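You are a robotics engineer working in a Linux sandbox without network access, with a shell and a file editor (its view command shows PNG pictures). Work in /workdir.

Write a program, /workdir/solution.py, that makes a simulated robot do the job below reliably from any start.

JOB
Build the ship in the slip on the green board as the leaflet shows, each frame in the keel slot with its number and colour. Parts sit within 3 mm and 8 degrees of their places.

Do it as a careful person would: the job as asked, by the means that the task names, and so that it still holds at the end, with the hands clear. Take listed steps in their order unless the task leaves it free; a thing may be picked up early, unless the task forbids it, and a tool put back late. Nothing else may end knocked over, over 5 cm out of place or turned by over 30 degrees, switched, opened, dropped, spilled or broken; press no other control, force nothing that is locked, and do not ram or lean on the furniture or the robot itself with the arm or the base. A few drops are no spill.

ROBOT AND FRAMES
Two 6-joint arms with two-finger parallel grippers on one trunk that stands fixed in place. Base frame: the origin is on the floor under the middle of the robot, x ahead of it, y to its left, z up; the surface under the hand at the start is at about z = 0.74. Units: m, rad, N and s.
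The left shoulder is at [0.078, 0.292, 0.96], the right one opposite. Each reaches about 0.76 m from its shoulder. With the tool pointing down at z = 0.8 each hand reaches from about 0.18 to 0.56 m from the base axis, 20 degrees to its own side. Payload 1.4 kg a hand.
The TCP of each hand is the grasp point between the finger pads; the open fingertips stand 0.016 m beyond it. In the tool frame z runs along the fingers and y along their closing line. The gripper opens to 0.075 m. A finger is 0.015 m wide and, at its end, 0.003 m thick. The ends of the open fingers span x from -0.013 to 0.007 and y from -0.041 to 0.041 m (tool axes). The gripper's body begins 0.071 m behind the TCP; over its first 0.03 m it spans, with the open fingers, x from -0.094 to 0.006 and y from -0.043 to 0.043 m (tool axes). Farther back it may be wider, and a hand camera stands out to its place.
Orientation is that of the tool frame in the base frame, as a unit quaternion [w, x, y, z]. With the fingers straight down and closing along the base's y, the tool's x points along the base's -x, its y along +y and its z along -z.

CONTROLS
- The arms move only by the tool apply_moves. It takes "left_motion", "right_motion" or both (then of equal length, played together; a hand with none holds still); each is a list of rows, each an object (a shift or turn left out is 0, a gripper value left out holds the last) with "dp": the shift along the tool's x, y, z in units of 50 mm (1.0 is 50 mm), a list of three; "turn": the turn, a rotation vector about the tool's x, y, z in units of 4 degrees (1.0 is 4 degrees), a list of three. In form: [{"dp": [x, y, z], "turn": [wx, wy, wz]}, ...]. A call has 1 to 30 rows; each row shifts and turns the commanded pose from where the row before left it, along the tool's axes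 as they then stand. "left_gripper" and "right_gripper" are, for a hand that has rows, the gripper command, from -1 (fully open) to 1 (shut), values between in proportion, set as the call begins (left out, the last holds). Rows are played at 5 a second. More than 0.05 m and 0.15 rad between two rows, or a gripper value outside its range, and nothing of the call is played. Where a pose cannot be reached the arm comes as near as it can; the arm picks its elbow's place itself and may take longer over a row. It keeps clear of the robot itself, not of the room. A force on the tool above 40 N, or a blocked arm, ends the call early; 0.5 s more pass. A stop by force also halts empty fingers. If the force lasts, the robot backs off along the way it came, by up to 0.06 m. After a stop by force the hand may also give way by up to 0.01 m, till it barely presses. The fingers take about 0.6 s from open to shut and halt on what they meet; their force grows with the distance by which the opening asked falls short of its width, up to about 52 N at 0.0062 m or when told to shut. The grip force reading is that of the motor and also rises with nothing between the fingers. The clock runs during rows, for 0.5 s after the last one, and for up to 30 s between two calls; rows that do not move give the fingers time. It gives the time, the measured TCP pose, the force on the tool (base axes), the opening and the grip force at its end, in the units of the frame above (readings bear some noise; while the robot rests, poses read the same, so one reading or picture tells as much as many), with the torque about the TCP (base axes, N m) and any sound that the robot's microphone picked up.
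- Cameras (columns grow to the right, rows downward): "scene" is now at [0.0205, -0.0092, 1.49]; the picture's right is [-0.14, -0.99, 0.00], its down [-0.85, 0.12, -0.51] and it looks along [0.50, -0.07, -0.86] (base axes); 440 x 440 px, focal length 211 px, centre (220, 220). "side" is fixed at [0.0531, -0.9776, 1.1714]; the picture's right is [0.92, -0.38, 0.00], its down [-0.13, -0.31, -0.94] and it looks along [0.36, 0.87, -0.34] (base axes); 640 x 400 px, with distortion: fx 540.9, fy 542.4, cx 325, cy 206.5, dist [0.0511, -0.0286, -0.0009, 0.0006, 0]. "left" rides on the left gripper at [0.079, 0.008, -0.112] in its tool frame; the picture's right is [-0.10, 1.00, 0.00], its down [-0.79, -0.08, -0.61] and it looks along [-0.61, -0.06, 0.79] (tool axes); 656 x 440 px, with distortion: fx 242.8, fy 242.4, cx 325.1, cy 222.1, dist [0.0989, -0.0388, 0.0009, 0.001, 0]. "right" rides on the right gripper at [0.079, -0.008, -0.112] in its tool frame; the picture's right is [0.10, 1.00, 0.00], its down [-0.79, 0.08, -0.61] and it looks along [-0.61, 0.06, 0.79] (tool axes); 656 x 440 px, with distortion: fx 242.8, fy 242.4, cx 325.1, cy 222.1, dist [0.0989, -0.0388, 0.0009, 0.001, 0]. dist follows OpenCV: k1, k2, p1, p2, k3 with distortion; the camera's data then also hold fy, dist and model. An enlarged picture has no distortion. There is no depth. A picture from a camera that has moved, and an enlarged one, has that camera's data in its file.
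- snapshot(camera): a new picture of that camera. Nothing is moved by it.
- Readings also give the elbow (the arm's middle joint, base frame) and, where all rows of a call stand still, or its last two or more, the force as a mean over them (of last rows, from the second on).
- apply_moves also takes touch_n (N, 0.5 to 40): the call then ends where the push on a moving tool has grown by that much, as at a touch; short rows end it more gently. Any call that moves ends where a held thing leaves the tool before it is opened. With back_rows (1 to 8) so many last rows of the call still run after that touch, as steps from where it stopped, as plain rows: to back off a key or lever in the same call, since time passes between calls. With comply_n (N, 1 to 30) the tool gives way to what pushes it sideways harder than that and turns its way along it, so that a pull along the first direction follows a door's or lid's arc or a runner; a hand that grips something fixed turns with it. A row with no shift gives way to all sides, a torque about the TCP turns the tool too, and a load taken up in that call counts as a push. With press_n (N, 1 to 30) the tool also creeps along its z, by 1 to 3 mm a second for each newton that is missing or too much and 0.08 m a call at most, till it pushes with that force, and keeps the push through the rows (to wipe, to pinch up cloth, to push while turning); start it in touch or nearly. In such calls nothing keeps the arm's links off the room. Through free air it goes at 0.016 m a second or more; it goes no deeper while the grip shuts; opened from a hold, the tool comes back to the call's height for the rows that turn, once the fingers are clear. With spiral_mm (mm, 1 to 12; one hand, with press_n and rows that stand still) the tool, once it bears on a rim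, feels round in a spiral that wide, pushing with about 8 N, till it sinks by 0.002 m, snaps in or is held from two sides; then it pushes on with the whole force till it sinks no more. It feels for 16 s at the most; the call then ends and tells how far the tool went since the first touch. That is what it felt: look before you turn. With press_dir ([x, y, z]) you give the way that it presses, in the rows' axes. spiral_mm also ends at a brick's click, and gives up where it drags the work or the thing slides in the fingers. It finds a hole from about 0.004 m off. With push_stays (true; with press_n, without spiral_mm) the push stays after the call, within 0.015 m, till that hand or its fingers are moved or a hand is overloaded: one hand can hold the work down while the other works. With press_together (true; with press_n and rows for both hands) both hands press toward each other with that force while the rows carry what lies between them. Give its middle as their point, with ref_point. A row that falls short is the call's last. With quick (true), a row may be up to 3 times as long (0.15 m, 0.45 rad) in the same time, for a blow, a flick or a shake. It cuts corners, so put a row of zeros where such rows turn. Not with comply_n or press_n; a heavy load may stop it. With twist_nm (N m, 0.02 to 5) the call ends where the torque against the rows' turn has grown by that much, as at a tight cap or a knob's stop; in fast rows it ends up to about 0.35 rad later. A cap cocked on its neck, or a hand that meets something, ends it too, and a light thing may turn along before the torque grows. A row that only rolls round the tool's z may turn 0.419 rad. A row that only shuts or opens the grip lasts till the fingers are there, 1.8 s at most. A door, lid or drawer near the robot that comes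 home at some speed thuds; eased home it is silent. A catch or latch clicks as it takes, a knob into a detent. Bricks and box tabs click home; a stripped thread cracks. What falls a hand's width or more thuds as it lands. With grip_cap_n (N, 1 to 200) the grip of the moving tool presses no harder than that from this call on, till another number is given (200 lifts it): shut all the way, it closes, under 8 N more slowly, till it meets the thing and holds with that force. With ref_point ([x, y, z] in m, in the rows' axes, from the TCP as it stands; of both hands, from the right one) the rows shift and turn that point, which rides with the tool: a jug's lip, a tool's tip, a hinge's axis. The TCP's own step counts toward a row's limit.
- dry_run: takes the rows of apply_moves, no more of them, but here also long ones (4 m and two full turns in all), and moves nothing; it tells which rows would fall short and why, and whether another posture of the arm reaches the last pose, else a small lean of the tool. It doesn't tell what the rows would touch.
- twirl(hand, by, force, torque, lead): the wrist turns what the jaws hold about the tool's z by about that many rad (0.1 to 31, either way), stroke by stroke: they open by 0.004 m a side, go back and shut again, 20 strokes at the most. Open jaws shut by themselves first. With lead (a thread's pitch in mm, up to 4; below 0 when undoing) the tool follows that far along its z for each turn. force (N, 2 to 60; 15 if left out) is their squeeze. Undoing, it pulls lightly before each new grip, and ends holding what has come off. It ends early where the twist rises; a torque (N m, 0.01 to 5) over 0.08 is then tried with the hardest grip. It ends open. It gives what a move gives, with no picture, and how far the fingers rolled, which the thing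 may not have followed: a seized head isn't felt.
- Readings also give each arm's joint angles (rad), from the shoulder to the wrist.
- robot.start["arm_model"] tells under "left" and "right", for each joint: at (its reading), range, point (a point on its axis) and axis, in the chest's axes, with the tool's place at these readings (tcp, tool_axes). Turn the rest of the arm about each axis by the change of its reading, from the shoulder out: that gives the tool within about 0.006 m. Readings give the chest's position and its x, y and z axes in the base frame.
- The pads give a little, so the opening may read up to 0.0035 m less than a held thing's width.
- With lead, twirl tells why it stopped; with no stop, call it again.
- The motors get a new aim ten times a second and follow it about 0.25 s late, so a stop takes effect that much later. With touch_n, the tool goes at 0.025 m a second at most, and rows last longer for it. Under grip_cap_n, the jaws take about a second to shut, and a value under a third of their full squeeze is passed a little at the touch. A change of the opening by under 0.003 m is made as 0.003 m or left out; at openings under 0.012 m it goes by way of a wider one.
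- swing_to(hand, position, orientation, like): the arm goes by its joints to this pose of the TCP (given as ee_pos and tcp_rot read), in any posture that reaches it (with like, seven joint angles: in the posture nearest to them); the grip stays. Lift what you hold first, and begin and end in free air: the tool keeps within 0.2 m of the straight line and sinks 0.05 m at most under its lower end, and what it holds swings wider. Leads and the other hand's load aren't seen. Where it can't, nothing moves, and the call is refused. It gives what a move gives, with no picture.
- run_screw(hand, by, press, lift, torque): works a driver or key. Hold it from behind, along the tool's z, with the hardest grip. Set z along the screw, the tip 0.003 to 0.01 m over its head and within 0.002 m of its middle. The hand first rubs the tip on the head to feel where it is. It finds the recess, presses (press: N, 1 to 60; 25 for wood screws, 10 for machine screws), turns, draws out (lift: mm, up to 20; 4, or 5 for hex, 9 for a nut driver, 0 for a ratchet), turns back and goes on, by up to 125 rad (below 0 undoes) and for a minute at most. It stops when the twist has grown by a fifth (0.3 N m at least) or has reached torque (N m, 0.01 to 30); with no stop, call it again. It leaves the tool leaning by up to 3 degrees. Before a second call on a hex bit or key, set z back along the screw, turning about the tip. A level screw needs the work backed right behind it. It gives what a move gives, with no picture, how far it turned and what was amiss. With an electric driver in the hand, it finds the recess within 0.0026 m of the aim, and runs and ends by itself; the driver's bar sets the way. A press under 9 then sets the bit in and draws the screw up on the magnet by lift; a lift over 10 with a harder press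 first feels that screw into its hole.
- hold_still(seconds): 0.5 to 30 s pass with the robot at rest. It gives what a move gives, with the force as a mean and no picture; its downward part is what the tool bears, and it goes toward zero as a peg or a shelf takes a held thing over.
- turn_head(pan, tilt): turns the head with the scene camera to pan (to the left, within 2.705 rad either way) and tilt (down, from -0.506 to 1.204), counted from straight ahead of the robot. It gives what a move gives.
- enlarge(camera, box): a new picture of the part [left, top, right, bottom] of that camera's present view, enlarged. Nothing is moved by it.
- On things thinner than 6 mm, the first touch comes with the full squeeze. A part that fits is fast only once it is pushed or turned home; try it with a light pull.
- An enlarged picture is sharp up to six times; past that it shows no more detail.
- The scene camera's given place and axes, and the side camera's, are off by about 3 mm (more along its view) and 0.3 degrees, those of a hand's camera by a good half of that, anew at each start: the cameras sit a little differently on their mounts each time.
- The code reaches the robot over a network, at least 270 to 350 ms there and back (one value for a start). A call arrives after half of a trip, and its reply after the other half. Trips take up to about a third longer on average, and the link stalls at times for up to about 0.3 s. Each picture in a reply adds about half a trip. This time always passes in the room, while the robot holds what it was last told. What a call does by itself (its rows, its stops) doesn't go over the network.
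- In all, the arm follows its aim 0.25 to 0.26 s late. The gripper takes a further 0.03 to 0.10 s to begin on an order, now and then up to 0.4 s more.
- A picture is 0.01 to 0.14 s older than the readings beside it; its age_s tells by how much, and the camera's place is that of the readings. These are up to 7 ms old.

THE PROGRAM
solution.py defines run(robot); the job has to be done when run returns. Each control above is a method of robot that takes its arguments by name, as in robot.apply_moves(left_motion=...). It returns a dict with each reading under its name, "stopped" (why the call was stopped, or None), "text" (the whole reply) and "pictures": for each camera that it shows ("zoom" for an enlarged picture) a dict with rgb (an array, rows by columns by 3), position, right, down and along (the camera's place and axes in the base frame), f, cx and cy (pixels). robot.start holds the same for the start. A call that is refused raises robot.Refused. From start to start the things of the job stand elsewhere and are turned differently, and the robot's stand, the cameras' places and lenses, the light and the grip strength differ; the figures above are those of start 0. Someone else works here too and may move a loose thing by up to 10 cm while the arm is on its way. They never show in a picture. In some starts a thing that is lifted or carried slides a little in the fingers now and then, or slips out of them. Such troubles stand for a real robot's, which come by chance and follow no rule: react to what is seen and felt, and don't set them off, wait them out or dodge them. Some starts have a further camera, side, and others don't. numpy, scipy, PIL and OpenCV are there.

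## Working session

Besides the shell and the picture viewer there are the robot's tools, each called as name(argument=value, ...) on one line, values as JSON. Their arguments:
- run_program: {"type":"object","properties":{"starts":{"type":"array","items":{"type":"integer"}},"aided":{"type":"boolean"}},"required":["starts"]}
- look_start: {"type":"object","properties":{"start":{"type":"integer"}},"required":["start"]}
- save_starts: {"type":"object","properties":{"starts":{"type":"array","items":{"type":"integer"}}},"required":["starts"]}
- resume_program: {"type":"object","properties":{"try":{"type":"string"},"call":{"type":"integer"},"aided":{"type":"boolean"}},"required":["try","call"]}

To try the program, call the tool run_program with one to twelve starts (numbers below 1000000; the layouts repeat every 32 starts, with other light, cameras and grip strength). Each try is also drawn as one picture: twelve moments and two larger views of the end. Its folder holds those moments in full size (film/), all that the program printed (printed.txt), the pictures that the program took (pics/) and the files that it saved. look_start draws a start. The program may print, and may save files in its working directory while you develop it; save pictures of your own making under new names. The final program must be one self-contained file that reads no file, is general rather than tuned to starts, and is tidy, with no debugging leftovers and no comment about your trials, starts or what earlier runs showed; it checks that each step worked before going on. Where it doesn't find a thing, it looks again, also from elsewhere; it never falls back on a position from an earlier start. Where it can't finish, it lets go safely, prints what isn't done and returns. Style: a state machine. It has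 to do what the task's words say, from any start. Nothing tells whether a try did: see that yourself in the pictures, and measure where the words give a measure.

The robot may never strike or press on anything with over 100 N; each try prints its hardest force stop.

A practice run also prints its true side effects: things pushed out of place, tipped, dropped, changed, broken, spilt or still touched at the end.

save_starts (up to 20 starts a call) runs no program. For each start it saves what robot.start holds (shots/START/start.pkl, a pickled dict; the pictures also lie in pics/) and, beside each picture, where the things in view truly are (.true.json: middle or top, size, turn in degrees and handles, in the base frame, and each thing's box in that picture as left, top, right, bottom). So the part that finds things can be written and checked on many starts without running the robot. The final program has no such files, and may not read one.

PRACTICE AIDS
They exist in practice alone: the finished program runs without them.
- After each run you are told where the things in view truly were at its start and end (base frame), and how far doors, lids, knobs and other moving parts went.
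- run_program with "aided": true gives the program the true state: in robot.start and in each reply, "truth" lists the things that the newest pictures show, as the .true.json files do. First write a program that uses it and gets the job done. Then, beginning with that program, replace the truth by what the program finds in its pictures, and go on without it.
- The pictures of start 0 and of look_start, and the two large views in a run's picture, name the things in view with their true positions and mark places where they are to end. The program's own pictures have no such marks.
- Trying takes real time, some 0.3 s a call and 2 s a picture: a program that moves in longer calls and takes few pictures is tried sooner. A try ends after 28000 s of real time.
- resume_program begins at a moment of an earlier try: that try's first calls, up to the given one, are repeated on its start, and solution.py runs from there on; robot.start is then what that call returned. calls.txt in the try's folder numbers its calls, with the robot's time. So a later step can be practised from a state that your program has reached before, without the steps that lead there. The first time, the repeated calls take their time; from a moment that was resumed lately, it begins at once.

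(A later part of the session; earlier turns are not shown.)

```bash
cd /workdir && cat src/40_vision.py src/50_arm.py
```

```text
# ----------------------------------------------------------------------------- seeing
# The models are drawn as a camera would see them, and their poses are changed until the drawn
# edges and grid lines lie on those of the pictures.

TINT_SPREAD = np.array([0.5, 0.2, 0.22], np.float32)    # how far a surface may stray from its colour
TINT_STEP = np.array([0.2, 0.09, 0.11], np.float32)     # a step in colour that makes a fair edge


def tint(rgb):
    """Log brightness and two log colour ratios."""
    r, g, b = np.moveaxis(np.log(np.maximum(rgb, 0) + np.float32(10)), -1, 0)
    return np.stack([0.4 * r + 0.45 * g + 0.15 * b, r - g, b - g], -1)


def shade(up):
    """Share of a surface's colour that shows, by the upward part of its normal."""
    return np.array([0.56, 0.56, 0.5]) + np.where(up > 0, 0.46, 0.12)[:, None] * up[:, None]


def camera_pose(picture):
    axes = np.array([picture["right"], picture["down"], picture["along"]]).T
    return pose(picture["position"], square_up(axes))


class View:
    """An undistorted picture and the camera node that took it."""

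    def __init__(self, picture, camera):
        self.camera = camera
        self.f, self.centre = picture["f"], np.array([picture["cx"], picture["cy"]]) - 0.5
        self.rgb = cv2.GaussianBlur(np.asarray(picture["rgb"], np.float32), (0, 0), 0.6)
        self.height, self.width = self.rgb.shape[:2]
        self.gain = None

    def pixels(self, seen):
        return self.f * seen[..., :2] / np.maximum(seen[..., 2:], 1e-3) + self.centre

    def project(self, points):
        return self.pixels(apply(inv(self.camera.pose), points))

    def around(self, points, margin):
        """The piece of the view that shows the points, with a margin in pixels."""
        uv, size = self.project(points), np.array([self.width, self.height])
        low = np.clip(uv.min(0) - margin, 0, size - 8).astype(int)
        high = np.clip(uv.max(0) + margin, low + 8, size).astype(int)
        piece = copy.copy(self)
        piece.rgb, piece.centre = self.rgb[low[1]:high[1], low[0]:high[0]], self.centre - low
        piece.width, piece.height = high - low
        return piece

    def inside(self, uv, margin=0):
        return ((uv >= margin) & (uv <= np.array([self.width, self.height]) - 1 - margin)).all(-1)

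    def sample(self, uv, image=None):
        return cv2.remap(self.rgb if image is None else image, uv.astype(np.float32), None, cv2.INTER_LINEAR,
                         borderMode=cv2.BORDER_REPLICATE)


def zoomed(robot, name, camera, points, least):
    """A view from a camera, enlarged to the piece that holds the points, but to no less than a share of the whole."""
    lens = robot.start["pictures"][name]
    size = np.array(lens["rgb"].shape[1::-1])
    low, high = np.zeros(2), size
    if points is not None:
        seen = apply(inv(camera.pose), points)
        uv = lens["f"] * seen[:, :2] / np.maximum(seen[:, 2:], 0.02) + (lens["cx"], lens["cy"])
        low, high = np.clip(uv.min(0) - 40 * least, 0, size), np.clip(uv.max(0) + 40 * least, 0, size)
    half = size * np.clip(np.max((high - low) / size), least, 1) / 2
    middle = np.clip((low + high) / 2, half, size - half)
    box = np.rint(np.r_[middle - half, middle + half]).astype(int).tolist()
    return View(robot.enlarge(camera=name, box=box)["pictures"]["zoom"], camera)


def cut_near(loop, near=0.02):
    out = []
    for a, b in zip(loop, np.roll(loop, -1, 0)):
        if a[2] >= near:
            out.append(a)
        if (a[2] >= near) != (b[2] >= near):
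            out.append(a + (b - a) * (near - a[2]) / (b[2] - a[2]))
    return np.array(out).reshape(-1, 3)


class Drawing:
    """Bodies as a view should show them: per pixel the face, and per face its colour and body."""

    def __init__(self, view, bodies):
        self.view = view
        self.nearness = np.zeros((view.height, view.width), np.float32)
        self.face = np.zeros((view.height, view.width), np.int32)
        colours, owners = [np.zeros((1, 3))], [[-1]]
        to_camera, count = inv(view.camera.pose), 1
        for index, body in enumerate(bodies):
            T, shape = body.pose, body.shape
            self.paint(shape, to_camera @ T, count)
            colours.append(shape.colours * shade(shape.normals @ T[2, :3]))
            owners.append([index] * len(shape.normals))
            count += len(shape.normals)
        self.colours, self.owners = np.vstack(colours).astype(np.float32), np.concatenate(owners)
        if view.gain is None:
            view.gain = self.exposure()

    def paint(self, shape, T, offset):
        view, first = self.view, shape.first[:-1]
        seen, normals = apply(T, shape.points), shape.normals @ T[:3, :3].T
        plane = np.sum(seen[first] * normals, 1)
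        uv = view.pixels(seen)
        near, far = np.minimum.reduceat(seen[:, 2], first), np.maximum.reduceat(seen[:, 2], first)
        low, high = np.minimum.reduceat(uv, first), np.maximum.reduceat(uv, first)
        size = np.array([view.width, view.height])
        shown = (plane < -1e-6) & (far > 0.02) & (((high >= 0) & (low < size)).all(1) | (near < 0.02))
        for k in np.flatnonzero(shown):
            span = slice(shape.first[k], shape.first[k + 1])
            if near[k] < 0.02:
                loops = [view.pixels(cut_near(loop)) for loop in np.split(seen[span], shape.cuts[k])]
                loops = [loop for loop in loops if len(loop)]
                low[k], high[k] = np.vstack(loops).min(0), np.vstack(loops).max(0)
            else:
                loops = np.split(uv[span], shape.cuts[k]) if len(shape.cuts[k]) else [uv[span]]
            x0, y0 = max(int(low[k, 0]), 0), max(int(low[k, 1]), 0)
            x1, y1 = min(int(high[k, 0]) + 2, view.width), min(int(high[k, 1]) + 2, view.height)
            if x1 <= x0 or y1 <= y0:
                continue
            mask = np.zeros((y1 - y0, x1 - x0), np.uint8)
            cv2.fillPoly(mask, [np.rint((loop - (x0, y0)) * 8).astype(np.int32) for loop in loops], 1, shift=3)
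            a, b, c = (normals[k] / plane[k]).tolist()
            xs = (np.arange(x0, x1, dtype=np.float32) - float(view.centre[0])) * (a / view.f)
            ys = (np.arange(y0, y1, dtype=np.float32) - float(view.centre[1])) * (b / view.f) + c
            nearness = np.clip(xs + ys[:, None], float(1 / far[k]), float(1 / max(near[k], 0.02)))
            front = (nearness > self.nearness[y0:y1, x0:x1]) & mask.view(bool)
            np.copyto(self.nearness[y0:y1, x0:x1], nearness, where=front)
            np.copyto(self.face[y0:y1, x0:x1], offset + k, where=front)

    def exposure(self):
        """Per colour, how much brighter the picture is than the drawing."""
        drawn, seen = self.colours[self.face[::4, ::4]].reshape(-1, 3), self.view.rgb[::4, ::4].reshape(-1, 3)
        alike = (drawn.sum(1) > 200) & (np.abs(tint(drawn) - tint(seen)) < (0.9, 0.3, 0.35)).all(1)
        if alike.sum() < 200:
            return np.ones(3, np.float32)
        return np.median((seen[alike] + 5) / (drawn[alike] + 5), 0).astype(np.float32)

    def at(self, uv):
        x, y = np.clip(np.rint(uv).astype(int), 0, (self.view.width - 1, self.view.height - 1)).T
        return self.face[y, x], 1 / np.maximum(self.nearness[y, x], 1e-3)


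def points_along(view, T, starts, ends, spacing):
    """Points spread over the segments, `spacing` pixels apart: segment, own place, pixel, direction, depth."""
    a, b = apply(T, starts), apply(T, ends)
    length = norm(b - a, axis=1)
    depth = np.maximum(np.minimum(a[:, 2], b[:, 2]), 0.1)
    counts = np.floor(length * view.f / depth / 2 + RNG.random(len(a))).astype(int)
    which = np.repeat(np.arange(len(a)), counts)
    share = ((np.arange(len(which)) - np.repeat(np.cumsum(counts) - counts, counts) + 0.5) / counts[which])[:, None]
    own = starts[which] + share * (ends - starts)[which]
    seen = apply(T, own)
    uv = view.pixels(seen)
    step = view.pixels(seen + ((b - a)[which] / counts[which, None])) - uv
    run = np.floor(np.cumsum(np.minimum(norm(step, axis=1), spacing)) / spacing)
    keep = (np.diff(run, prepend=0) > 0) & (seen[:, 2] > 0.03) & view.inside(uv, 4)
    return which[keep], own[keep], uv[keep], unit(step[keep]), seen[keep, 2]


class Marks:
    """Points on one body's edges or grid lines, with the places across them where the picture has the like."""
    CHOICES = 4

    def __init__(self, drawing, index, body, reach, printed):
        view, shape = drawing.view, body.shape
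        self.view, self.body, self.printed = view, body, printed
        T = inv(view.camera.pose) @ body.pose
        if printed:
            which, own, uv, along, depth = points_along(view, T, shape.lines[:, 0], shape.lines[:, 1], 22)
        else:
            edges = shape.edges
            sight = inv(T)[:3, 3] - edges[:, :3]
            front_a, front_b = np.sum(sight * edges[:, 6:9], 1) > 0, np.sum(sight * edges[:, 9:12], 1) > 0
            edges = edges[np.where(edges[:, 12] > 0, front_a != front_b, front_a | front_b)]
            spacing = np.clip(norm(shape.high - shape.low) * view.f / max(T[2, 3], 0.1) / 40, 3, 9)
            which, own, uv, along, depth = points_along(view, T, edges[:, :3], edges[:, 3:6], spacing)
        across = np.c_[-along[:, 1], along[:, 0]]
        faces, depths = (np.stack(sides, 1) for sides in zip(drawing.at(uv - 2 * across), drawing.at(uv + 2 * across)))
        mine, known = drawing.owners[faces] == index, drawing.colours[faces].any(2)
        tints = tint(drawing.colours[faces])
        if printed:
            keep = mine.all(1) & (view.f * 0.02 / depth > 12)
        else:
            bulge = 0.007 * mine * edges[which, 12:]    # a round body stands out in front of its outline
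            clear = (depths + bulge).min(1) > depth * (1 - 5 / view.f) - 0.0005
            keep = clear & mine.any(1) & (norm((tints[:, 1] - tints[:, 0]) / TINT_STEP, axis=1) > 0.9)
        self.own, self.uv, self.across, self.depth = own[keep], uv[keep], across[keep], depth[keep]
        if len(self.own):
            steps = int(np.clip(reach * view.f / np.median(self.depth), 2.5, 60)) + 4
            self.search(along[keep], tints[keep], known[keep], steps)

    def search(self, along, tints, known, steps):
        """Finds the best few places for each mark, given the tints on its two sides, as far as they are known."""
        view = self.view
        offsets = np.arange(-steps, steps + 1)
        line = self.uv[:, None] + offsets[None, :, None] * self.across[:, None]
        slides = (-4, -2, 0, 2, 4) if self.printed else (-1.5, 0, 1.5)
        profile = sum(view.sample(line + slide * along[:, None]) for slide in slides) / (len(slides) * view.gain)
        colour = tint(profile)
        if self.printed:
            sides, light = np.stack([colour[:, :-6], colour[:, 6:]], 2), colour[..., 0]
            response = (light[:, 2:-4] + 2 * light[:, 3:-3] + light[:, 4:-2]) / 4 - sides[..., 0].mean(2)
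            strength = np.clip((light[:, 3:-3] - sides[..., 0].max(2) - 0.02) / 0.08, 0, 1)
        else:
            sides = np.stack([colour[:, 1:-5], colour[:, 5:-1]], 2)
            response = norm(profile[:, 4:-2] - profile[:, 2:-4], axis=2)
            expected, change = (tints[:, 1:] - tints[:, :1]) / TINT_STEP, (colour[:, 4:-2] - colour[:, 2:-4]) / TINT_STEP
            step = np.where(known.all(1)[:, None], np.sum(change * unit(expected), 2), 0.7 * norm(change, axis=2))
            strength = np.clip((step - 0.15) / (0.35 * np.minimum(norm(expected, axis=2), 4)), 0, 1)
        stray = (sides - tints[:, None]) / TINT_SPREAD * known[:, None, :, None]
        stray[..., 0] *= np.where(stray[..., 0] < 0, 0.7, 1)            # shadows are common
        strength = strength / (1 + (np.sum(stray ** 2, (2, 3)) / 5) ** 2)
        left, middle, right = response[:, :-2], response[:, 1:-1], response[:, 2:]
        strength = strength[:, 1:-1] * ((middle > left) & (middle >= right)) * view.inside(line[:, 4:-4], 2)
        place = offsets[4:-4] + 0.5 * (left - right) / np.minimum(left - 2 * middle + right, -1e-6)
        best = np.argsort(-strength, axis=1)[:, :self.CHOICES]
        self.strength = np.take_along_axis(strength, best, 1)
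        self.offset = np.where(self.strength > 0, np.take_along_axis(place, best, 1), 0)

    def slope(self, node):
        """How the marks move across themselves, in pixels, for a twist of the node in its own axes."""
        sign = int(self.body.rides_on(node)) - int(self.view.camera.rides_on(node))
        if sign == 0:
            return np.zeros((len(self.own), 6))
        ray = (self.uv - self.view.centre) / self.view.f
        push = np.c_[self.across, -np.sum(self.across * ray, 1)] * (self.view.f / self.depth)[:, None]
        to_node = inv(node.pose)
        push = push @ (to_node @ self.view.camera.pose)[:3, :3].T
        return sign * np.c_[push, np.cross(apply(to_node @ self.body.pose, self.own), push)]

    def misses(self):
        return self.offset - np.sum((self.view.project(apply(self.body.pose, self.own)) - self.uv) * self.across, 1)[:, None]

    def agreement(self):
        """For each mark, from 0 to 1, how well the picture bears it out."""
        width = np.maximum(1.0, 0.0003 * self.view.f / self.depth)[:, None]
        return np.max(np.minimum(2 * self.strength, 1) * np.exp(-0.5 * (self.misses() / width) ** 2), 1)


def leeway(shift, turn, pivot=(0, 0, 0), axes=np.eye(3)):
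    """The twists by which a node may well be off: shifts along `axes` and turns about them through `pivot`."""
    shift, turn = axes * np.broadcast_to(shift, 3), axes * np.broadcast_to(turn, 3)
    return np.block([[shift, skew(pivot) @ turn], [np.zeros((3, 3)), turn]])


class Fit:
    """Moves the nodes in `free` (node: leeway) until the bodies in `watched` match the views."""

    def __init__(self, views, bodies, watched, free, reaches, starts=24):
        self.free = free
        self.base = {node: node.local for node in free}
        self.spans = dict(zip(free, np.split(np.arange(sum(b.shape[1] for b in free.values())),
                                             np.cumsum([b.shape[1] for b in free.values()]))))
        self.x = np.zeros(sum(len(span) for span in self.spans.values()))
        self.spread = np.eye(len(self.x))
        for stage, reach in enumerate(reaches):
            self.marks = []
            for view in views:
                drawing = Drawing(view, bodies)
                for body in watched:
                    for printed in (False, True)[:1 + bool(len(body.shape.lines))]:
                        marks = Marks(drawing, bodies.index(body), body, reach, printed)
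                        if len(marks.own):
                            self.marks.append(marks)
            if self.marks and free:
                self.solve(reach, starts if stage == 0 else 1)

    def solve(self, reach, starts):
        marks = self.marks
        slope = np.vstack([np.hstack([m.slope(node) @ basis for node, basis in self.free.items()]) for m in marks])
< truncated lines 275-289 >
... + 0.1).sum(1) - 0.5 * np.sum(x * x, 1))
        self.x, self.spread = x[best], inv(normal[best])
        for node, basis in self.free.items():
            node.local = self.base[node] @ twist_pose(basis @ self.x[self.spans[node]])

    def undo(self):
        for node, local in self.base.items():
            node.local = local

    def covariance(self, node):
        span = self.spans[node]
        return self.free[node] @ self.spread[np.ix_(span, span)] @ self.free[node].T

    def support(self, bodies=None, view=None, printed=None):
        """The share of the marks that the pictures bear out, and how many marks there are."""
        values = [m.agreement() for m in self.marks if (bodies is None or m.body in bodies)
                  and view in (None, m.view) and printed in (None, m.printed)]
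        values = np.concatenate(values) if values else np.zeros(0)
        return values.sum() / (len(values) + 3), len(values)


def match_colours(view, bodies, tool, basis):
    """Moves a tool that may be far off, within its leeway, until its camera sees the drawn colours."""
    drawing = Drawing(view, bodies)
    uv = RNG.random((2500, 2)) * (view.width - 1, view.height - 1)
    face, depth = drawing.at(uv)
    fixed = np.array([not body.rides_on(tool) for body in bodies] + [False])
    keep = fixed[drawing.owners[face]]
    points = (np.c_[(uv - view.centre) / view.f, np.ones(len(uv))] * depth[:, None])[keep]
    expected = tint(drawing.colours[face[keep]])
    free = (fixed[drawing.owners[drawing.face]] | (drawing.face == 0)).astype(np.float32)
    seen = tint(cv2.GaussianBlur(view.rgb, (0, 0), 1.5) / view.gain)
    mount, middle, spread = view.camera.local, np.zeros(6), np.eye(6)
    for count in (1200, 500, 400, 300, 300, 300, 300):
        tries = RNG.multivariate_normal(middle, spread, count)
        uv = view.pixels(apply(inv(twist_pose(tries @ basis.T) @ mount) @ mount, points))
        weight = view.inside(uv) * view.sample(uv, free)
        stray = np.sum(((view.sample(uv, seen) - expected) / TINT_SPREAD) ** 2, 2)
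        score = np.sum(weight / (1 + stray / 3), 1) / (weight.sum(1) + 20) - 0.0005 * np.sum(tries ** 2, 1)
        best = tries[np.argsort(-score)[:30]]
        middle, spread = best.mean(0), 1.5 * np.cov(best.T)
    tool.local = tool.local @ twist_pose(basis @ middle)


# ----------------------------------------------------------------------------- arms

def reading_pose(reply, hand):
    w, x, y, z = reply[hand + "_tcp_rot"]
    return pose(reply[hand + "_ee_pos"], Rotation.from_quat([x, y, z, w]).as_matrix())


class Linkage:
    """One arm's joints, and how its true pose differs from what the motors read.

    The difference is learnt from the pictures: an offset for each joint, a shift of the whole arm,
    a twist of the tool, and the sag of three joints.
    """
    JOINTS = [0, 1, 3, 4, 5, 6]
    LEAST_BEND = 0.4                        # keeps the elbow from straightening out
    DOUBT = np.r_[np.array([1, 1.5, 1.5, 4, 3, 4]) * DEG, [0.03] * 3, [0.003] * 3, [0.4 * DEG] * 3, 0.02, 0.04, 0.06]
    SCATTER = np.diag(np.r_[[0.001] * 3, [0.25 * DEG] * 3] ** 2)

    def __init__(self, start, hand):
        model = start["arm_model"][hand]
        chest = pose(start["chest position"], square_up(np.array(start["chest axes"]).T))
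        self.zero = np.array(model["at"])[self.JOINTS]
        self.low, self.high = np.array(model["range"])[self.JOINTS].T
        self.low[2] = max(self.low[2], self.LEAST_BEND)
        self.points = apply(chest, np.array(model["point"])[self.JOINTS])
        self.axes = unit(np.array(model["axis"])[self.JOINTS]) @ chest[:3, :3].T
        self.tool = chest @ pose(model["tcp"], square_up(np.array(model["tool_axes"]).T))
        self.cross = skew(self.axes)
        self.error, self.doubt = np.zeros(len(self.DOUBT)), np.diag(self.DOUBT ** 2)
        self.learn(self.zero, self.tool, np.diag([0.009 ** 2] * 3 + [1.0] * 3))

    def chain(self, q):
        """The tool's pose, and each joint's axis and a point on it."""
        angle = (q - self.zero)[..., None, None]
        turns = np.eye(3) + np.sin(angle) * self.cross + (1 - np.cos(angle)) * (self.cross @ self.cross)
        links = pose(self.points - (turns @ self.points[..., None])[..., 0], turns)
        frames = np.stack(list(itertools.accumulate(np.moveaxis(links, -3, 0), np.matmul)), -3)
        axes = (frames[..., :3, :3] @ self.axes[..., None])[..., 0]
        points = (frames[..., :3, :3] @ self.points[..., None])[..., 0] + frames[..., :3, 3]
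        return frames[..., 5, :, :] @ self.tool, axes, points

    def read_pose(self, q):
        return self.chain(q)[0]

    def true_chain(self, q, error):
        T, axes, points = self.chain(q)
        levers = (points[..., 5:, :] + T[..., None, :3, 3]) / 2 - points[..., 1:4, :]
        bent = q + error[..., :6]
        bent[..., 1:4] += error[..., 15:] * np.cross(axes[..., 1:4, :], levers)[..., 2]
        T, axes, points = self.chain(bent)
        return shifted(T, error[..., 6:9]) @ twist_pose(error[..., 9:15]), axes, points + error[..., None, 6:9]

    def true_pose(self, q):
        return self.true_chain(q, self.error)[0]

    def sensitivity(self, q):
        nudged = self.true_chain(q, self.error + 1e-5 * np.eye(len(self.error)))[0]
        return pose_twist(inv(self.true_pose(q)) @ nudged).T / 1e-5

    def pose_doubt(self, q):
        slope = self.sensitivity(q)
        return slope @ self.doubt @ slope.T + self.SCATTER

    def learn(self, q, seen, covariance):
        slope = self.sensitivity(q)
        gain = self.doubt @ slope.T @ inv(slope @ self.doubt @ slope.T + covariance + self.SCATTER)
        self.error = self.error + gain @ pose_twist(inv(self.true_pose(q)) @ seen)
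        self.doubt = self.doubt - gain @ slope @ self.doubt + np.diag((0.004 * self.DOUBT) ** 2)

    def seeds(self, goals):
        """Postures to start from, with the elbow up and the wrist unflipped."""
        way = goals[:, :3, 3] - 0.15 * goals[:, :3, 2] - 0.044 * goals[:, :3, 0] - self.points[0]
        q = np.tile([0, 0.4, 1.6, 0.9, np.pi / 2, 0], (len(goals), 1))
        q[:, 0] = np.arctan2(way[:, 1], way[:, 0]) * self.axes[0, 2]
        twist = inv(self.read_pose(q)) @ goals
        roll = np.arctan2(twist[:, 1, 0] - twist[:, 0, 1], twist[:, 0, 0] + twist[:, 1, 1])
        q[:, 5] = np.clip(roll * (self.axes[5] @ self.tool[:3, 2]), self.low[5], self.high[5])
        return q

    def solve(self, goals, seeds=None, true=True):
        """For a stack of tool poses, the joint readings that come nearest, and which of them get there."""
        q = self.seeds(goals) if seeds is None else np.array(np.broadcast_to(seeds, (len(goals), 6)))
        weight, size, active = np.array([1, 1, 1, 0.2, 0.2, 0.2]), np.full(len(q), np.inf), np.arange(len(q))
        for step in range(30):
            T, axes, points = self.true_chain(q[active], self.error) if true else self.chain(q[active])
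            miss = weight * np.c_[(goals[active] - T)[:, :3, 3], rot_vector((goals[active] @ inv(T))[:, :3, :3])]
            last, size[active] = size[active], norm(miss, axis=1)
            going = (size[active] > 2e-5) & ((step < 6) | (size[active] < 0.95 * last))
            active, miss = active[going], miss[going]
            if not len(active):
                break
            slope = np.concatenate([np.cross(axes, T[:, None, :3, 3] - points), axes], 2)[going] * weight
            damping = (1e-5 + 0.1 * size[active, None, None] ** 2) * np.eye(6)
            change = np.linalg.solve(slope @ slope.swapaxes(1, 2) + damping, slope @ miss[..., None])[..., 0]
            change /= np.maximum(1, 2 * np.abs(change).max(1, keepdims=True))
            q[active] = np.clip(q[active] + change, self.low, self.high)
        return q, size < 2e-4


class Arm:
    """One arm with its hand and camera: where it is, and the calls that move it."""
    FULL_OPENING = 0.075
    ROW_UNITS = np.repeat([0.05, 4 * DEG], 3)
    ROW_GRAIN = np.repeat([0.0001, 0.01 * DEG], 3)          # the robot plays rows in whole multiples of these
    WIND_UP = np.array([1, 0, 0, 0, 1, 1]) * 0.6 * DEG      # takes up the slack in the joints that bear no weight
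    CREEP = 0.0015                          # the length of a row in slow moves

    def __init__(self, robot, hand):
        self.robot, self.hand, self.side = robot, hand, 1 if hand == "left" else -1
        self.linkage = Linkage(robot.start, hand)
        self.tool = Node(pose())
        mount = inv(reading_pose(robot.start, hand)) @ camera_pose(robot.start["pictures"][hand])
        self.camera = Node(mount, self.tool)
        self.fingers = [Body(finger_shape(side), pose(), self.tool) for side in (1, -1)]
        self.finger_skins = [np.vstack([fine[fine[:, 2] > -0.01], finger.shape.skin(0.008)])
                             for finger in self.fingers for fine in [finger.shape.skin(0.003)]]
        self.palm_skin = palm_shape().skin(0.013)
        self.drift = pose()                 # what the last picture showed beyond the linkage's model
        self.fresh = True                   # no picture has been taken since the last long move
        self.lag = np.zeros(6)              # how far the soft joints trail the command as the hand comes down
        self.command = None
        self.parked = self.calibrated = False
        self.read(robot.start)

    def read(self, reply):
        seed = np.array(reply[self.hand + "_joint angles"])[Linkage.JOINTS]
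        self.q = self.linkage.solve(reading_pose(reply, self.hand)[None], seed, true=False)[0][0]
        self.width = reply[self.hand + "_grip_width"]
        self.tool.local = self.linkage.true_pose(self.q) @ self.drift
        for finger, side in zip(self.fingers, (1, -1)):
            finger.local = pose((0, side * self.width / 2, 0))

    def doubt(self):
        """The leeway of the tool's pose before a picture is fitted."""
        if self.fresh:
            return 1.3 * np.linalg.cholesky(self.linkage.pose_doubt(self.q))
        return leeway(0.0008, 0.25 * DEG)

    def trust(self, covariance):
        """Takes over the tool's pose as a picture has just shown it."""
        if self.fresh:
            self.linkage.learn(self.q, self.tool.local, covariance)
        self.drift, self.fresh = inv(self.linkage.true_pose(self.q)) @ self.tool.local, False

    def park_pose(self):
        return pose((0.14, self.side * 0.6, 0.99), tool_turn(self.side * 75 * DEG, 15 * DEG))

    def skin(self, width):
        spread = [skin + (0, side * width / 2, 0) for skin, side in zip(self.finger_skins, (1, -1))]
        return np.vstack(spread + [self.palm_skin])

    def view(self, points=None):
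        return zoomed(self.robot, self.hand, self.camera, points, 0.3)

    def swing(self, T):
        """Goes to a pose by the robot's own means, after which its command is known exactly."""
        x, y, z, w = Rotation.from_matrix(T[:3, :3]).as_quat()
        reply = self.robot.swing_to(hand=self.hand, position=T[:3, 3].tolist(), orientation=[w, x, y, z])
        self.command, self.drift, self.fresh = T, pose(), True
        self.read(reply)

    def play(self, joints, opening=None):
        """One row for each of the postures; with an opening, the fingers are set as the rows begin."""
        self.parked = False
        for first in range(0, len(joints), 30):
            rows, command = [], self.command
            for T in self.linkage.read_pose(joints[first:first + 30]):
                step = np.rint(pose_twist(inv(command) @ T) / self.ROW_GRAIN) * self.ROW_GRAIN
                command = command @ twist_pose(step)
                shift, turn = (step / self.ROW_UNITS).reshape(2, 3).tolist()
                rows.append({"dp": shift, "turn": turn})
            call = {self.hand + "_motion": rows}
            if opening is not None:
                call[self.hand + "_gripper"] = float(1 - 2 * min(opening / self.FULL_OPENING, 1))
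            reply = self.robot.apply_moves(**call)
            self.command = command
            self.read(reply)
            if reply["stopped"]:
                self.command = reading_pose(reply, self.hand)
                raise Trouble(f"the {self.hand} arm was stopped: {reply['stopped']}")

    def aim(self):
        return self.linkage.solve(self.command[None], self.q, true=False)[0][0]

    def follow(self, postures, pace=1.0, opening=None):
        """Goes through postures that lie close together, starting and ending gently."""
        postures = np.vstack([self.aim(), postures])
        poses = self.linkage.read_pose(postures)
        shift, turn = pose_gap(poses[:-1], poses[1:])
        way = np.r_[0, np.cumsum(np.maximum(shift / 0.042, turn / 0.12) + 1e-9)] / pace
        speeds = np.ones(int(way[-1]) + 3)
        speeds[[0, -2, -1]] = 0.45, 0.55, 0.2
        marks = np.cumsum(speeds) / speeds.sum() * way[-1]
        self.play(np.stack([np.interp(marks, way, joint) for joint in postures.T], 1), opening)

    def aimed_pose(self):
        return self.linkage.true_pose(self.aim() - self.lag) @ self.drift

    def line(self, start, end, step):
        """Commands for a straight move in steps of about that length, which ends gently."""
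        shift, turn = pose_gap(start, end)
        speeds = np.r_[np.ones(1 + int(max(shift, 0.2 * turn) / step)), 0.5]
        poses = blend(start, end, np.cumsum(speeds) / speeds.sum())
        return self.linkage.solve(poses @ inv(self.drift), self.q)[0] + self.lag

    def glide(self, T, step):
        self.play(self.line(self.aimed_pose(), T, step))

    def descend(self, top, T):
        """Comes slowly down from one pose to another, always in the same way, so that the joints trail alike."""
        start = self.aimed_pose()
        rise = top[2, 3] - start[2, 3]
        corner = raised(start, rise) if rise > 0 else raised(top, -rise)
        up = np.vstack([self.line(start, corner, 0.006), self.line(corner, top, 0.006)])
        down = self.line(top, T, self.CREEP)
        wound = np.r_[np.linspace(0, 1, len(up)) ** 3, np.maximum(1 - np.arange(1, len(down) + 1) / min(len(down), 8), 0)]
        self.play(np.vstack([up, down]) + wound[:, None] * self.WIND_UP)

    def lower(self, T):
        """Comes down to a pose in free air, and learns how far the joints trail."""
        self.descend(raised(T, 0.012), T)
        trail = self.aim() - self.q - self.lag
        if np.abs(trail).max() < 1.5 * DEG:
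            self.lag += 0.3 * trail

    def travel(self, path, pace, opening=None):
        """A long move, after which nothing that the last picture showed holds any more."""
        self.drift, self.fresh = pose(), True
        self.follow(path[1:] + self.lag, pace, opening)

    def inward(self):
        """The level direction from the tool to the shoulder. An upward force bends the arm the other way."""
        return unit((self.linkage.points[0] - self.tool.pose[:3, 3]) * (1, 1, 0))

    def set_fingers(self, opening):
        self.play(np.tile(self.aim(), (4, 1)), opening)
```

```bash
cd /workdir && cat src/55_room.py src/60_find.py src/65_bench.py
```

```text
# ----------------------------------------------------------------------------- room to move

class Relief:
    """The height of everything on the bench, grown by a row of margins, and the robot's own beam."""
    MARGINS = np.array([0, 1, 2, 3, 5, 8, 12, 18])
    CORNER, SIZE = np.array([-0.1, -0.9]), (950, 1700)      # the cells are 1 mm wide; heights are in 0.1 mm

    def __init__(self, board, bodies):
        x, y = np.ogrid[:self.SIZE[0], :self.SIZE[1]]
        x, y = x + (self.CORNER[0] - board[0, 3]) / MM, y + (self.CORNER[1] - board[1, 3]) / MM
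        leaflet = np.clip(1.6 * (x - 150), 0, 270) * (np.abs(y) < 260)
        clutter = 50.0 * ((y < -590) | (y > 495))
        heights = (10 * (np.maximum(leaflet, clutter) + board[2, 3] / MM - BOARD_THICK)).astype(np.int16)
        tops = []
        for body in bodies:
            T, shape = body.pose, body.shape
            for k in np.flatnonzero(shape.normals @ T[2, :3] > 0.01):
                points = apply(T, shape.points[shape.first[k]:shape.first[k + 1]])
                loops = np.split((points[:, :2] - self.CORNER) / MM, shape.cuts[k])
                tops.append((10 * points[:, 2].max() / MM, loops))
        drawn = np.zeros(self.SIZE, np.int16)
        for height, loops in sorted(tops, key=lambda top: top[0]):
            cv2.fillPoly(drawn, [np.rint(8 * loop[:, ::-1]).astype(np.int32) for loop in loops], height, shift=3)
        layers = [np.maximum(heights, drawn)]
        for grow in np.diff(self.MARGINS).tolist():
            disc = cv2.getStructuringElement(cv2.MORPH_ELLIPSE, (2 * grow + 1, 2 * grow + 1))
            layers.append(cv2.dilate(layers[-1], disc) + 10 * grow)
        self.layers = cv2.merge(layers).reshape(-1, len(layers))

    def clearance(self, points):
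        """For each set of points, the largest of the margins that it keeps, or -1, in mm."""
        cell = np.clip(np.rint((points[..., :2] - self.CORNER) / MM).astype(int), 0, np.array(self.SIZE) - 1)
        over = (10 / MM * points[..., 2:]).astype(np.int16) > self.layers[cell[..., 0] * self.SIZE[1] + cell[..., 1]]
        return np.r_[-1, self.MARGINS][over.all(-2).sum(-1)]


SHELF = shelf_shape()


def robot_gap(points, joints):
    """For each set of points, how far it keeps from the beam and from the arm's own upper links, in mm."""
    beam = norm(np.maximum(np.maximum(SHELF.low - points, points - SHELF.high), 0), axis=-1)
    shoulder, upper = joints[..., 1:2, :], joints[..., 2:3, :] - joints[..., 1:2, :]
    share = np.clip(np.sum((points - shoulder) * upper, -1) / np.sum(upper ** 2, -1), -0.3, 1)
    link = norm(points - shoulder - share[..., None] * upper, axis=-1) - 0.045
    return np.minimum(beam, link).min(-1) / MM


def link_points(joints):
    """Points on the underside of the forearm and the wrist."""
    centres = np.stack([(joints[:, 2] + joints[:, 3]) / 2, joints[:, 3], joints[:, 4]], 1)
    ring = 0.04 * np.array([(1, 0, -0.5), (-1, 0, -0.5), (0, 1, -0.5), (0, -1, -0.5), (0, 0, -1)])
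    return (centres[:, :, None] + ring).reshape(len(joints), -1, 3)


def room_at(arm, q, skin, relief):
    """For each posture, the clearance from the things on the bench and from the robot itself."""
    T, _, joints = arm.linkage.true_chain(q, arm.linkage.error)
    points = apply(T, skin)
    return relief.clearance(np.concatenate([points, link_points(joints)], 1)), robot_gap(points, joints)


def strain(linkage, q):
    """How awkward each posture is: near full stretch or near a joint's stop."""
    joints = linkage.chain(q)[2]
    stretch = norm(joints[:, 3] - joints[:, 1], axis=1)
    spare = np.minimum(q - linkage.low, linkage.high - q).min(1)
    cost = np.maximum((stretch - 0.46) / 0.03, 0) ** 2 + np.maximum((0.25 - spare) / 0.1, 0) ** 2
    return np.where((stretch > 0.508) | (spare < 0.06), np.inf, cost)


def find_path(arm, goal, skin, relief):
    """Postures from the present one to `goal` that keep clear: straight, or lifted and bowed aside."""
    linkage, ends = arm.linkage, np.array([arm.q, goal])
    poses = linkage.true_pose(ends)
    tops = np.r_[np.arange(poses[:, 2, 3].min(), 1.06, 0.015), RNG.uniform(poses[:, 2, 3].min(), 1.06, 150)]
    shifts = RNG.normal(0, 0.05, (len(tops), 2, 3)) * (np.arange(len(tops)) >= len(tops) - 150)[:, None, None]
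    shifts[..., 2] = np.maximum(tops[:, None] - poses[:, 2, 3], 0)
    vias = linkage.solve(shifted(poses, shifts).reshape(-1, 4, 4), np.tile(ends, (len(tops), 1)))[0].reshape(-1, 2, 6)
    routes = np.concatenate([np.tile(ends[:1], (len(tops), 1, 1)), vias, np.tile(ends[1:], (len(tops), 1, 1))], 1)
    lengths = 0.5 * np.abs(np.diff(routes, axis=1)).max(2)
    end_room = room_at(arm, ends, skin, relief)
    for margin, robot_margin in ((18, 30), (12, 20), (5, 10)):
        for index in np.argsort(lengths.sum(1) + norm(shifts[..., :2], axis=2).sum(1)):
            way = np.r_[0, np.cumsum(lengths[index] + 1e-9)]
            marks = np.linspace(0, way[-1], 3 + int(way[-1] / 0.012))
            path = np.stack([np.interp(marks, way, joint) for joint in routes[index].T], 1)
            slack = np.maximum(np.c_[marks, way[-1] - marks] - 0.02, 0) * 150 - 2
            needs = [np.minimum((room + slack).min(1), most) for room, most in zip(end_room, (margin, robot_margin))]
            if all((room >= need[sample]).all() for sample in (slice(2, None, 5), slice(None))
                   for room, need in zip(room_at(arm, path[sample], skin, relief), needs)):
                return path
    raise Trouble(f"there is no clear way for the {arm.hand} arm")


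# ----------------------------------------------------------------------------- finding

BOARD_LEVEL = 0.745
DOUBTFUL, SURE = 0.7, 1.2                               # merits of a find


def guess_board(view):
    """The pose of the green board to about a centimetre, and how well the picture fits it."""
    cell = 0.005
    grid = np.stack(np.meshgrid(np.arange(-0.1, 1, cell), np.arange(-1, 1, cell), [BOARD_LEVEL], indexing="ij"), -1)[:, :, 0]
    uv = view.project(grid)
    colour = tint(view.sample(uv))
    green = (colour[..., 1] < -0.2) & (colour[..., 2] < 0.02)
    wood = (colour[..., 1] > 0.05) & (colour[..., 2] < -0.15)
    evidence = (view.inside(uv) * (green - 0.5 * wood)).astype(np.float32)
    x, y = np.ogrid[-0.235:0.2351:cell, -0.46:0.4601:cell]
    on_board = (x > BOARD_X[0] * MM) & (x < BOARD_X[1] * MM) & (np.abs(y) < BOARD_Y[1] * MM)
    pattern = np.where(on_board, 1, -1.0 * (x < BOARD_X[1] * MM + 0.03)).astype(np.float32) / on_board.sum()
    score = cv2.filter2D(evidence, -1, pattern, borderType=cv2.BORDER_CONSTANT)
    return pose(grid[np.unravel_index(np.argmax(score), score.shape)]), score.max()


def joined(tiles):
    """One picture out of enlarged pictures that a camera took from one place."""
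    f = tiles[0]["f"]
    lows = np.array([(-tile["cx"], -tile["cy"]) for tile in tiles]) * [[f / tile["f"]] for tile in tiles]
    sizes = np.array([tile["rgb"].shape[1::-1] for tile in tiles]) * [[f / tile["f"]] for tile in tiles]
    origin = lows.min(0)
    size = np.rint((lows + sizes).max(0) - origin).astype(int)
    rgb = np.zeros((size[1], size[0], 3), np.uint8)
    for tile, low in zip(tiles, lows):
        scale = f / tile["f"]
        warp = np.c_[scale * np.eye(2), low - origin + (scale - 1) / 2]
        cv2.warpAffine(tile["rgb"], warp, size.tolist(), rgb, cv2.INTER_LINEAR, cv2.BORDER_TRANSPARENT)
    return dict(tiles[0], rgb=rgb, cx=-origin[0], cy=-origin[1])


def density(stray, spread):
    spread = np.array(spread, np.float32)
    return np.exp(-0.5 * np.sum((stray / spread) ** 2, -1)) / (15.7 * spread.prod())


class Evidence:
    """Tells where a part's colours would explain a view better than the known bodies do."""
    ODD = 0.03                                           # density of colours that nothing explains

    def __init__(self, view, bodies):
        drawing = Drawing(view, bodies)
        seen = tint(cv2.GaussianBlur(view.rgb, (0, 0), 1.0) / view.gain)
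        stray, owners = seen - tint(drawing.colours)[drawing.face], drawing.owners[drawing.face]
        for index in np.flatnonzero(np.bincount(owners[owners >= 0]) > owners.size / 20):
            stray[owners == index] -= np.median(stray[::3, ::3][owners[::3, ::3] == index], 0)
        shadow = np.array([0.3, 0, 0], np.float32)
        usual = 0.7 * density(stray, (0.15, 0.06, 0.07)) + 0.3 * density(stray + shadow, (0.35, 0.1, 0.12))
        self.view = view
        self.table = np.dstack([seen, np.log(usual + self.ODD), drawing.nearness]).reshape(-1, 5)

    def gains(self, uv, colours):
        view = self.view
        cell = np.clip(np.rint(uv).astype(int), 0, (view.width - 1, view.height - 1))
        row = self.table[cell[..., 1] * view.width + cell[..., 0]]
        gain = np.log(density(row[..., :3] - colours, (0.33, 0.11, 0.14)) + self.ODD) - row[..., 3]
        return np.clip(gain / 3, -1, 1) * view.inside(uv), row[..., 4]

    def score(self, part, poses, count):
        """For each pose, the share of the part that is seen, less what is belied or runs on beyond it."""
        shape, view, pick = part.shape, self.view, RNG.permutation(len(part.faces))[:count]
        normals = shape.normals[part.faces[pick]]
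        colours = tint(shape.colours[part.faces[pick]] * shade(normals @ poses[0, 2, :3])).astype(np.float32)
        T = (inv(view.camera.pose) @ poses).astype(np.float32)
        seen, middle = apply(T, part.surface[pick].astype(np.float32)), apply(T, shape.middle[None])
        facing = np.maximum(-unit(middle) @ T[:, :3, :3] @ normals.T, 0)[:, 0]
        gains, nearness = self.gains(view.pixels(seen), colours)
        shown = nearness * (seen[..., 2] - 0.003) < 1
        angles = np.arange(12) * np.pi / 6
        ring = 0.55 * norm(shape.high - shape.low) * np.c_[np.cos(angles), np.sin(angles), np.zeros(12)]
        beyond = np.maximum(self.gains(view.pixels(middle + ring), colours.mean(0))[0], 0).mean(1)
        return np.sum(facing * shown * gains, 1) / (facing.sum(1) + 1e-6) - 0.7 * beyond

    def likely_poses(self, part, rest, board, middle, half, count):
        """The best few poses, apart from each other, for the part resting within a rectangle on the board."""
        size, turns = part.size, part.kind.turns if tilt_of(rest) < 0.1 else 1
        tries = int(np.prod(half) / min(size, 0.1) ** 2 * 4000 / np.clip(turns, 0.1 / size, 16)) + 200
        places = np.c_[middle + half * RNG.uniform(-1, 1, (tries, 2)), RNG.uniform(-np.pi, np.pi, tries)]
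        lots = np.array_split(places, 1 + tries // 4000)
        places = places[np.argsort(-np.concatenate([self.score(part, board @ standing(lot) @ rest, 60) for lot in lots]))[:80]]
        for wobble in (1, 0.6, 0.3):
            shifts = RNG.normal(0, wobble * np.array([size / 20, size / 20, min(0.015 / size, 0.4)]), (12, 80, 3))
            shifts[0] = 0
            scores = self.score(part, board @ standing((places + shifts).reshape(-1, 3)) @ rest, 300).reshape(12, 80)
            places, scores = (places + shifts)[scores.argmax(0), np.arange(80)], scores.max(0)
        best = []
        for index in np.argsort(-scores):
            gaps = places[best] - places[index]
            if ((norm(gaps[:, :2], axis=1) > size / 4) | ((np.cos(gaps[:, 2] * turns) < 0.8) & (turns <= 4))).all():
                best.append(index)
        return board @ standing(places[best[:count]]) @ rest


def over_edge(places):
    """How far points in the board's axes lie outside the board."""
    low, high = np.array([BOARD_X, BOARD_Y]).T * MM
    return np.maximum(low - places[..., :2], places[..., :2] - high).max(-1)


def standing(places):
    """Upright poses in the board's axes for rows of x, y and yaw."""
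    heights = -BOARD_THICK * MM * np.clip(over_edge(places) / 0.01, 0, 1)
    return pose(np.c_[places[:, :2], heights], rot(places[:, 2:] * (0, 0, 1)))


class Workbench:
    """What is known to stand on the bench, and how it is found."""
    WHOLE = np.array([-0.035, -0.03]), np.array([0.215, 0.48])     # middle and half sizes, in the board's axes
    PATCHES = np.array(list(itertools.product((-0.14, 0.07), np.linspace(-0.42, 0.38, 5))))
    PATCH = np.array([0.12, 0.12])                                 # half sizes of what a hand's camera searches at once

    def __init__(self, robot):
        self.robot = robot
        self.board = Body(board_shape(), pose())
        self.slip, self.stands = Body(slip_shape(), pose(), self.board), Body(stands_shape(), pose(), self.board)
        self.landmarks = [self.board, self.slip, self.stands]
        self.backdrop = [Body(bench_shape(), pose(), self.board), Body(SHELF, pose())]
        self.parts = kit(self.slip)
        self.head = None                    # the head's camera, once it has been fitted to the board

    def known_parts(self, but=None):
        return [part for part in self.parts if part.found and part is not but]

    def bodies(self, but=None):
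        return self.landmarks + self.backdrop + self.known_parts(but)

    def relief(self, but=None):
        return Relief(self.board.pose, self.landmarks + self.known_parts(but))

    def head_picture(self, box=None):
        whole = [0, 0, *self.robot.start["pictures"]["scene"]["rgb"].shape[1::-1]]
        return self.robot.enlarge(camera="scene", box=box or whole)["pictures"]["zoom"]

    def face_board(self):
        """Turns the head to the board, and places the board roughly."""
        for pan in (0, -0.6, 0.6):
            self.robot.turn_head(pan=pan, tilt=1.05)
            picture = self.head_picture()
            place, score = guess_board(View(picture, Node(camera_pose(picture))))
            if score > 0.35:
                self.board.local = place
                self.robot.turn_head(pan=float(np.arctan2(place[1, 3], 1)), tilt=1.05)
                return
        raise Trouble("the green board is not in sight")

    def overview(self):
        """A sharp view of the whole board from the head camera, put together from enlarged pieces."""
        if self.head is None:
            self.face_board()
        picture = self.head_picture()
        camera, side = Node(camera_pose(picture)), picture["rgb"].shape[0]
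        middle, half = self.WHOLE
        spots = np.c_[middle + half * RNG.uniform(-1, 1, (2000, 2)), RNG.uniform(0, 0.05, 2000)]
        uv = np.clip(View(picture, camera).project(apply(self.board.pose, spots)), 0, side - 1)
        step = int(side / 5.5)
        origin = (uv.min(0) + uv.max(0) - step * np.ceil(np.ptp(uv, axis=0) / step)) // 2
        corners = np.clip(origin + step * np.unique((uv - origin) // step, axis=0), 0, side - step).astype(int)
        view = View(joined([self.head_picture([*c.tolist(), *(c + step).tolist()]) for c in corners]), camera)
        free = {camera: leeway((0.003, 0.003, 0.005), 0.3 * DEG)}
        if self.head is None:
            free[self.board] = leeway((0.006, 0.006, 0), (0, 0, 0.5 * DEG))
        fit = Fit([view], self.bodies(), [self.board, self.slip], free, [0.015, 0.006, 0.003], 60)
        if min(fit.support([self.board])[0], fit.support([self.slip])[0]) < 0.35:
            raise Trouble("the board and the slip do not look as they should")
        self.head = camera
        return view

    def head_view(self, points):
        return zoomed(self.robot, "scene", self.head, points, 0.16)

    def resting_leeway(self, part, shift, turn):
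        """How a part on the board may be off; one that lies over the board's edge may also be tilted."""
        outside = over_edge(apply(part.local, part.shape.corners))
        tilt = 0.3 * DEG + (outside.min() < 0.002 < outside.max() + 0.004) * min(0.005 / part.size, 7 * DEG)
        pivot = part.shape.middle
        if part.kind.stands and tilt_of(part.pose) < 0.5:
            tilt, pivot = 1.2 * DEG, np.zeros(3)
        sink = 0.0002 + 0.0015 * (outside.max() > -0.002)
        return part.leeway((shift, shift, sink), (tilt, tilt, turn), pivot, part.pose[:3, :3].T)

    def guesses(self, part, evidence, area, fallen):
        """Yields lots of poses that the part may have, with their odds: in a stand, upright, and on a side."""
        if part.kind.stands:
            poses = self.board.pose @ standing(np.c_[part.kind.stands, np.zeros(len(part.kind.stands))] * MM)
            taken = [other.pose[:3, 3] for other in self.known_parts(but=part)]
            poses = [T for T in poses if all(norm(T[:3, 3] - place) > 0.01 for place in taken)]
            yield 1.35, sorted(poses, key=lambda T: -evidence.score(part, T[None], 2000)[0])[:2]
        for rest in part.rests if fallen else part.rests[:not part.kind.stands]:
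            yield 1 - 0.1 * tilt_of(rest), evidence.likely_poses(part, rest, self.board.pose, *area, 5)

    def find(self, part, view, area=WHOLE, others=(), doubtful=True):
        """Looks in the view for a better place for a loose part. A doubtful or fallen find counts only if asked."""
        bodies = self.bodies(but=part) + list(others)
        evidence, known = Evidence(view, bodies), (part.merit, part.pose)
        results = [known]
        for odds, poses in self.guesses(part, evidence, area, doubtful):
            results += [(odds * merit, T) for merit, T in (self.verify(part, T, evidence, bodies) for T in poses)]
            if max(merit for merit, _ in results) >= SURE:
                break
        best = max(results, key=lambda result: result[0])
        part.merit, T = best if best[0] >= (DOUBTFUL if doubtful else SURE) else known
        part.put(T, self.board)

    def verify(self, part, T, evidence, bodies):
        """Fits the part's edges to the view from a guessed pose; gives the merit of the fit and the pose."""
        part.put(T, self.board)
        shift = np.clip(part.size / 25, 0.002, 0.006)
        piece = evidence.view.around(apply(T, part.shape.corners), 40)
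        free = {part: self.resting_leeway(part, shift, np.clip(0.004 / part.size, 3 * DEG, 10 * DEG))}
        fit = Fit([piece], bodies + [part], [part], free, [3 * shift, 0.003, 0.002], 30)
        support, score = fit.support()[0], evidence.score(part, part.pose[None], 2000)[0]
        return (support > 0.42) * (score > 0.1) * (support + score), part.pose

    def survey(self, view):
        """Looks in the view for all parts that are not yet found for sure, the large ones first."""
        for doubtful in (False, True):
            for part in sorted(self.parts, key=lambda part: (not part.kind.stands, -part.size)):
                if part.merit < SURE:
                    self.find(part, view, doubtful=doubtful)
        for part in self.parts:
            last = apply(inv(self.board.pose) @ part.pose, part.shape.middle)[:2]
            part.unsearched = [last] * part.found + sorted(self.PATCHES, key=lambda spot: norm(spot - last))
```

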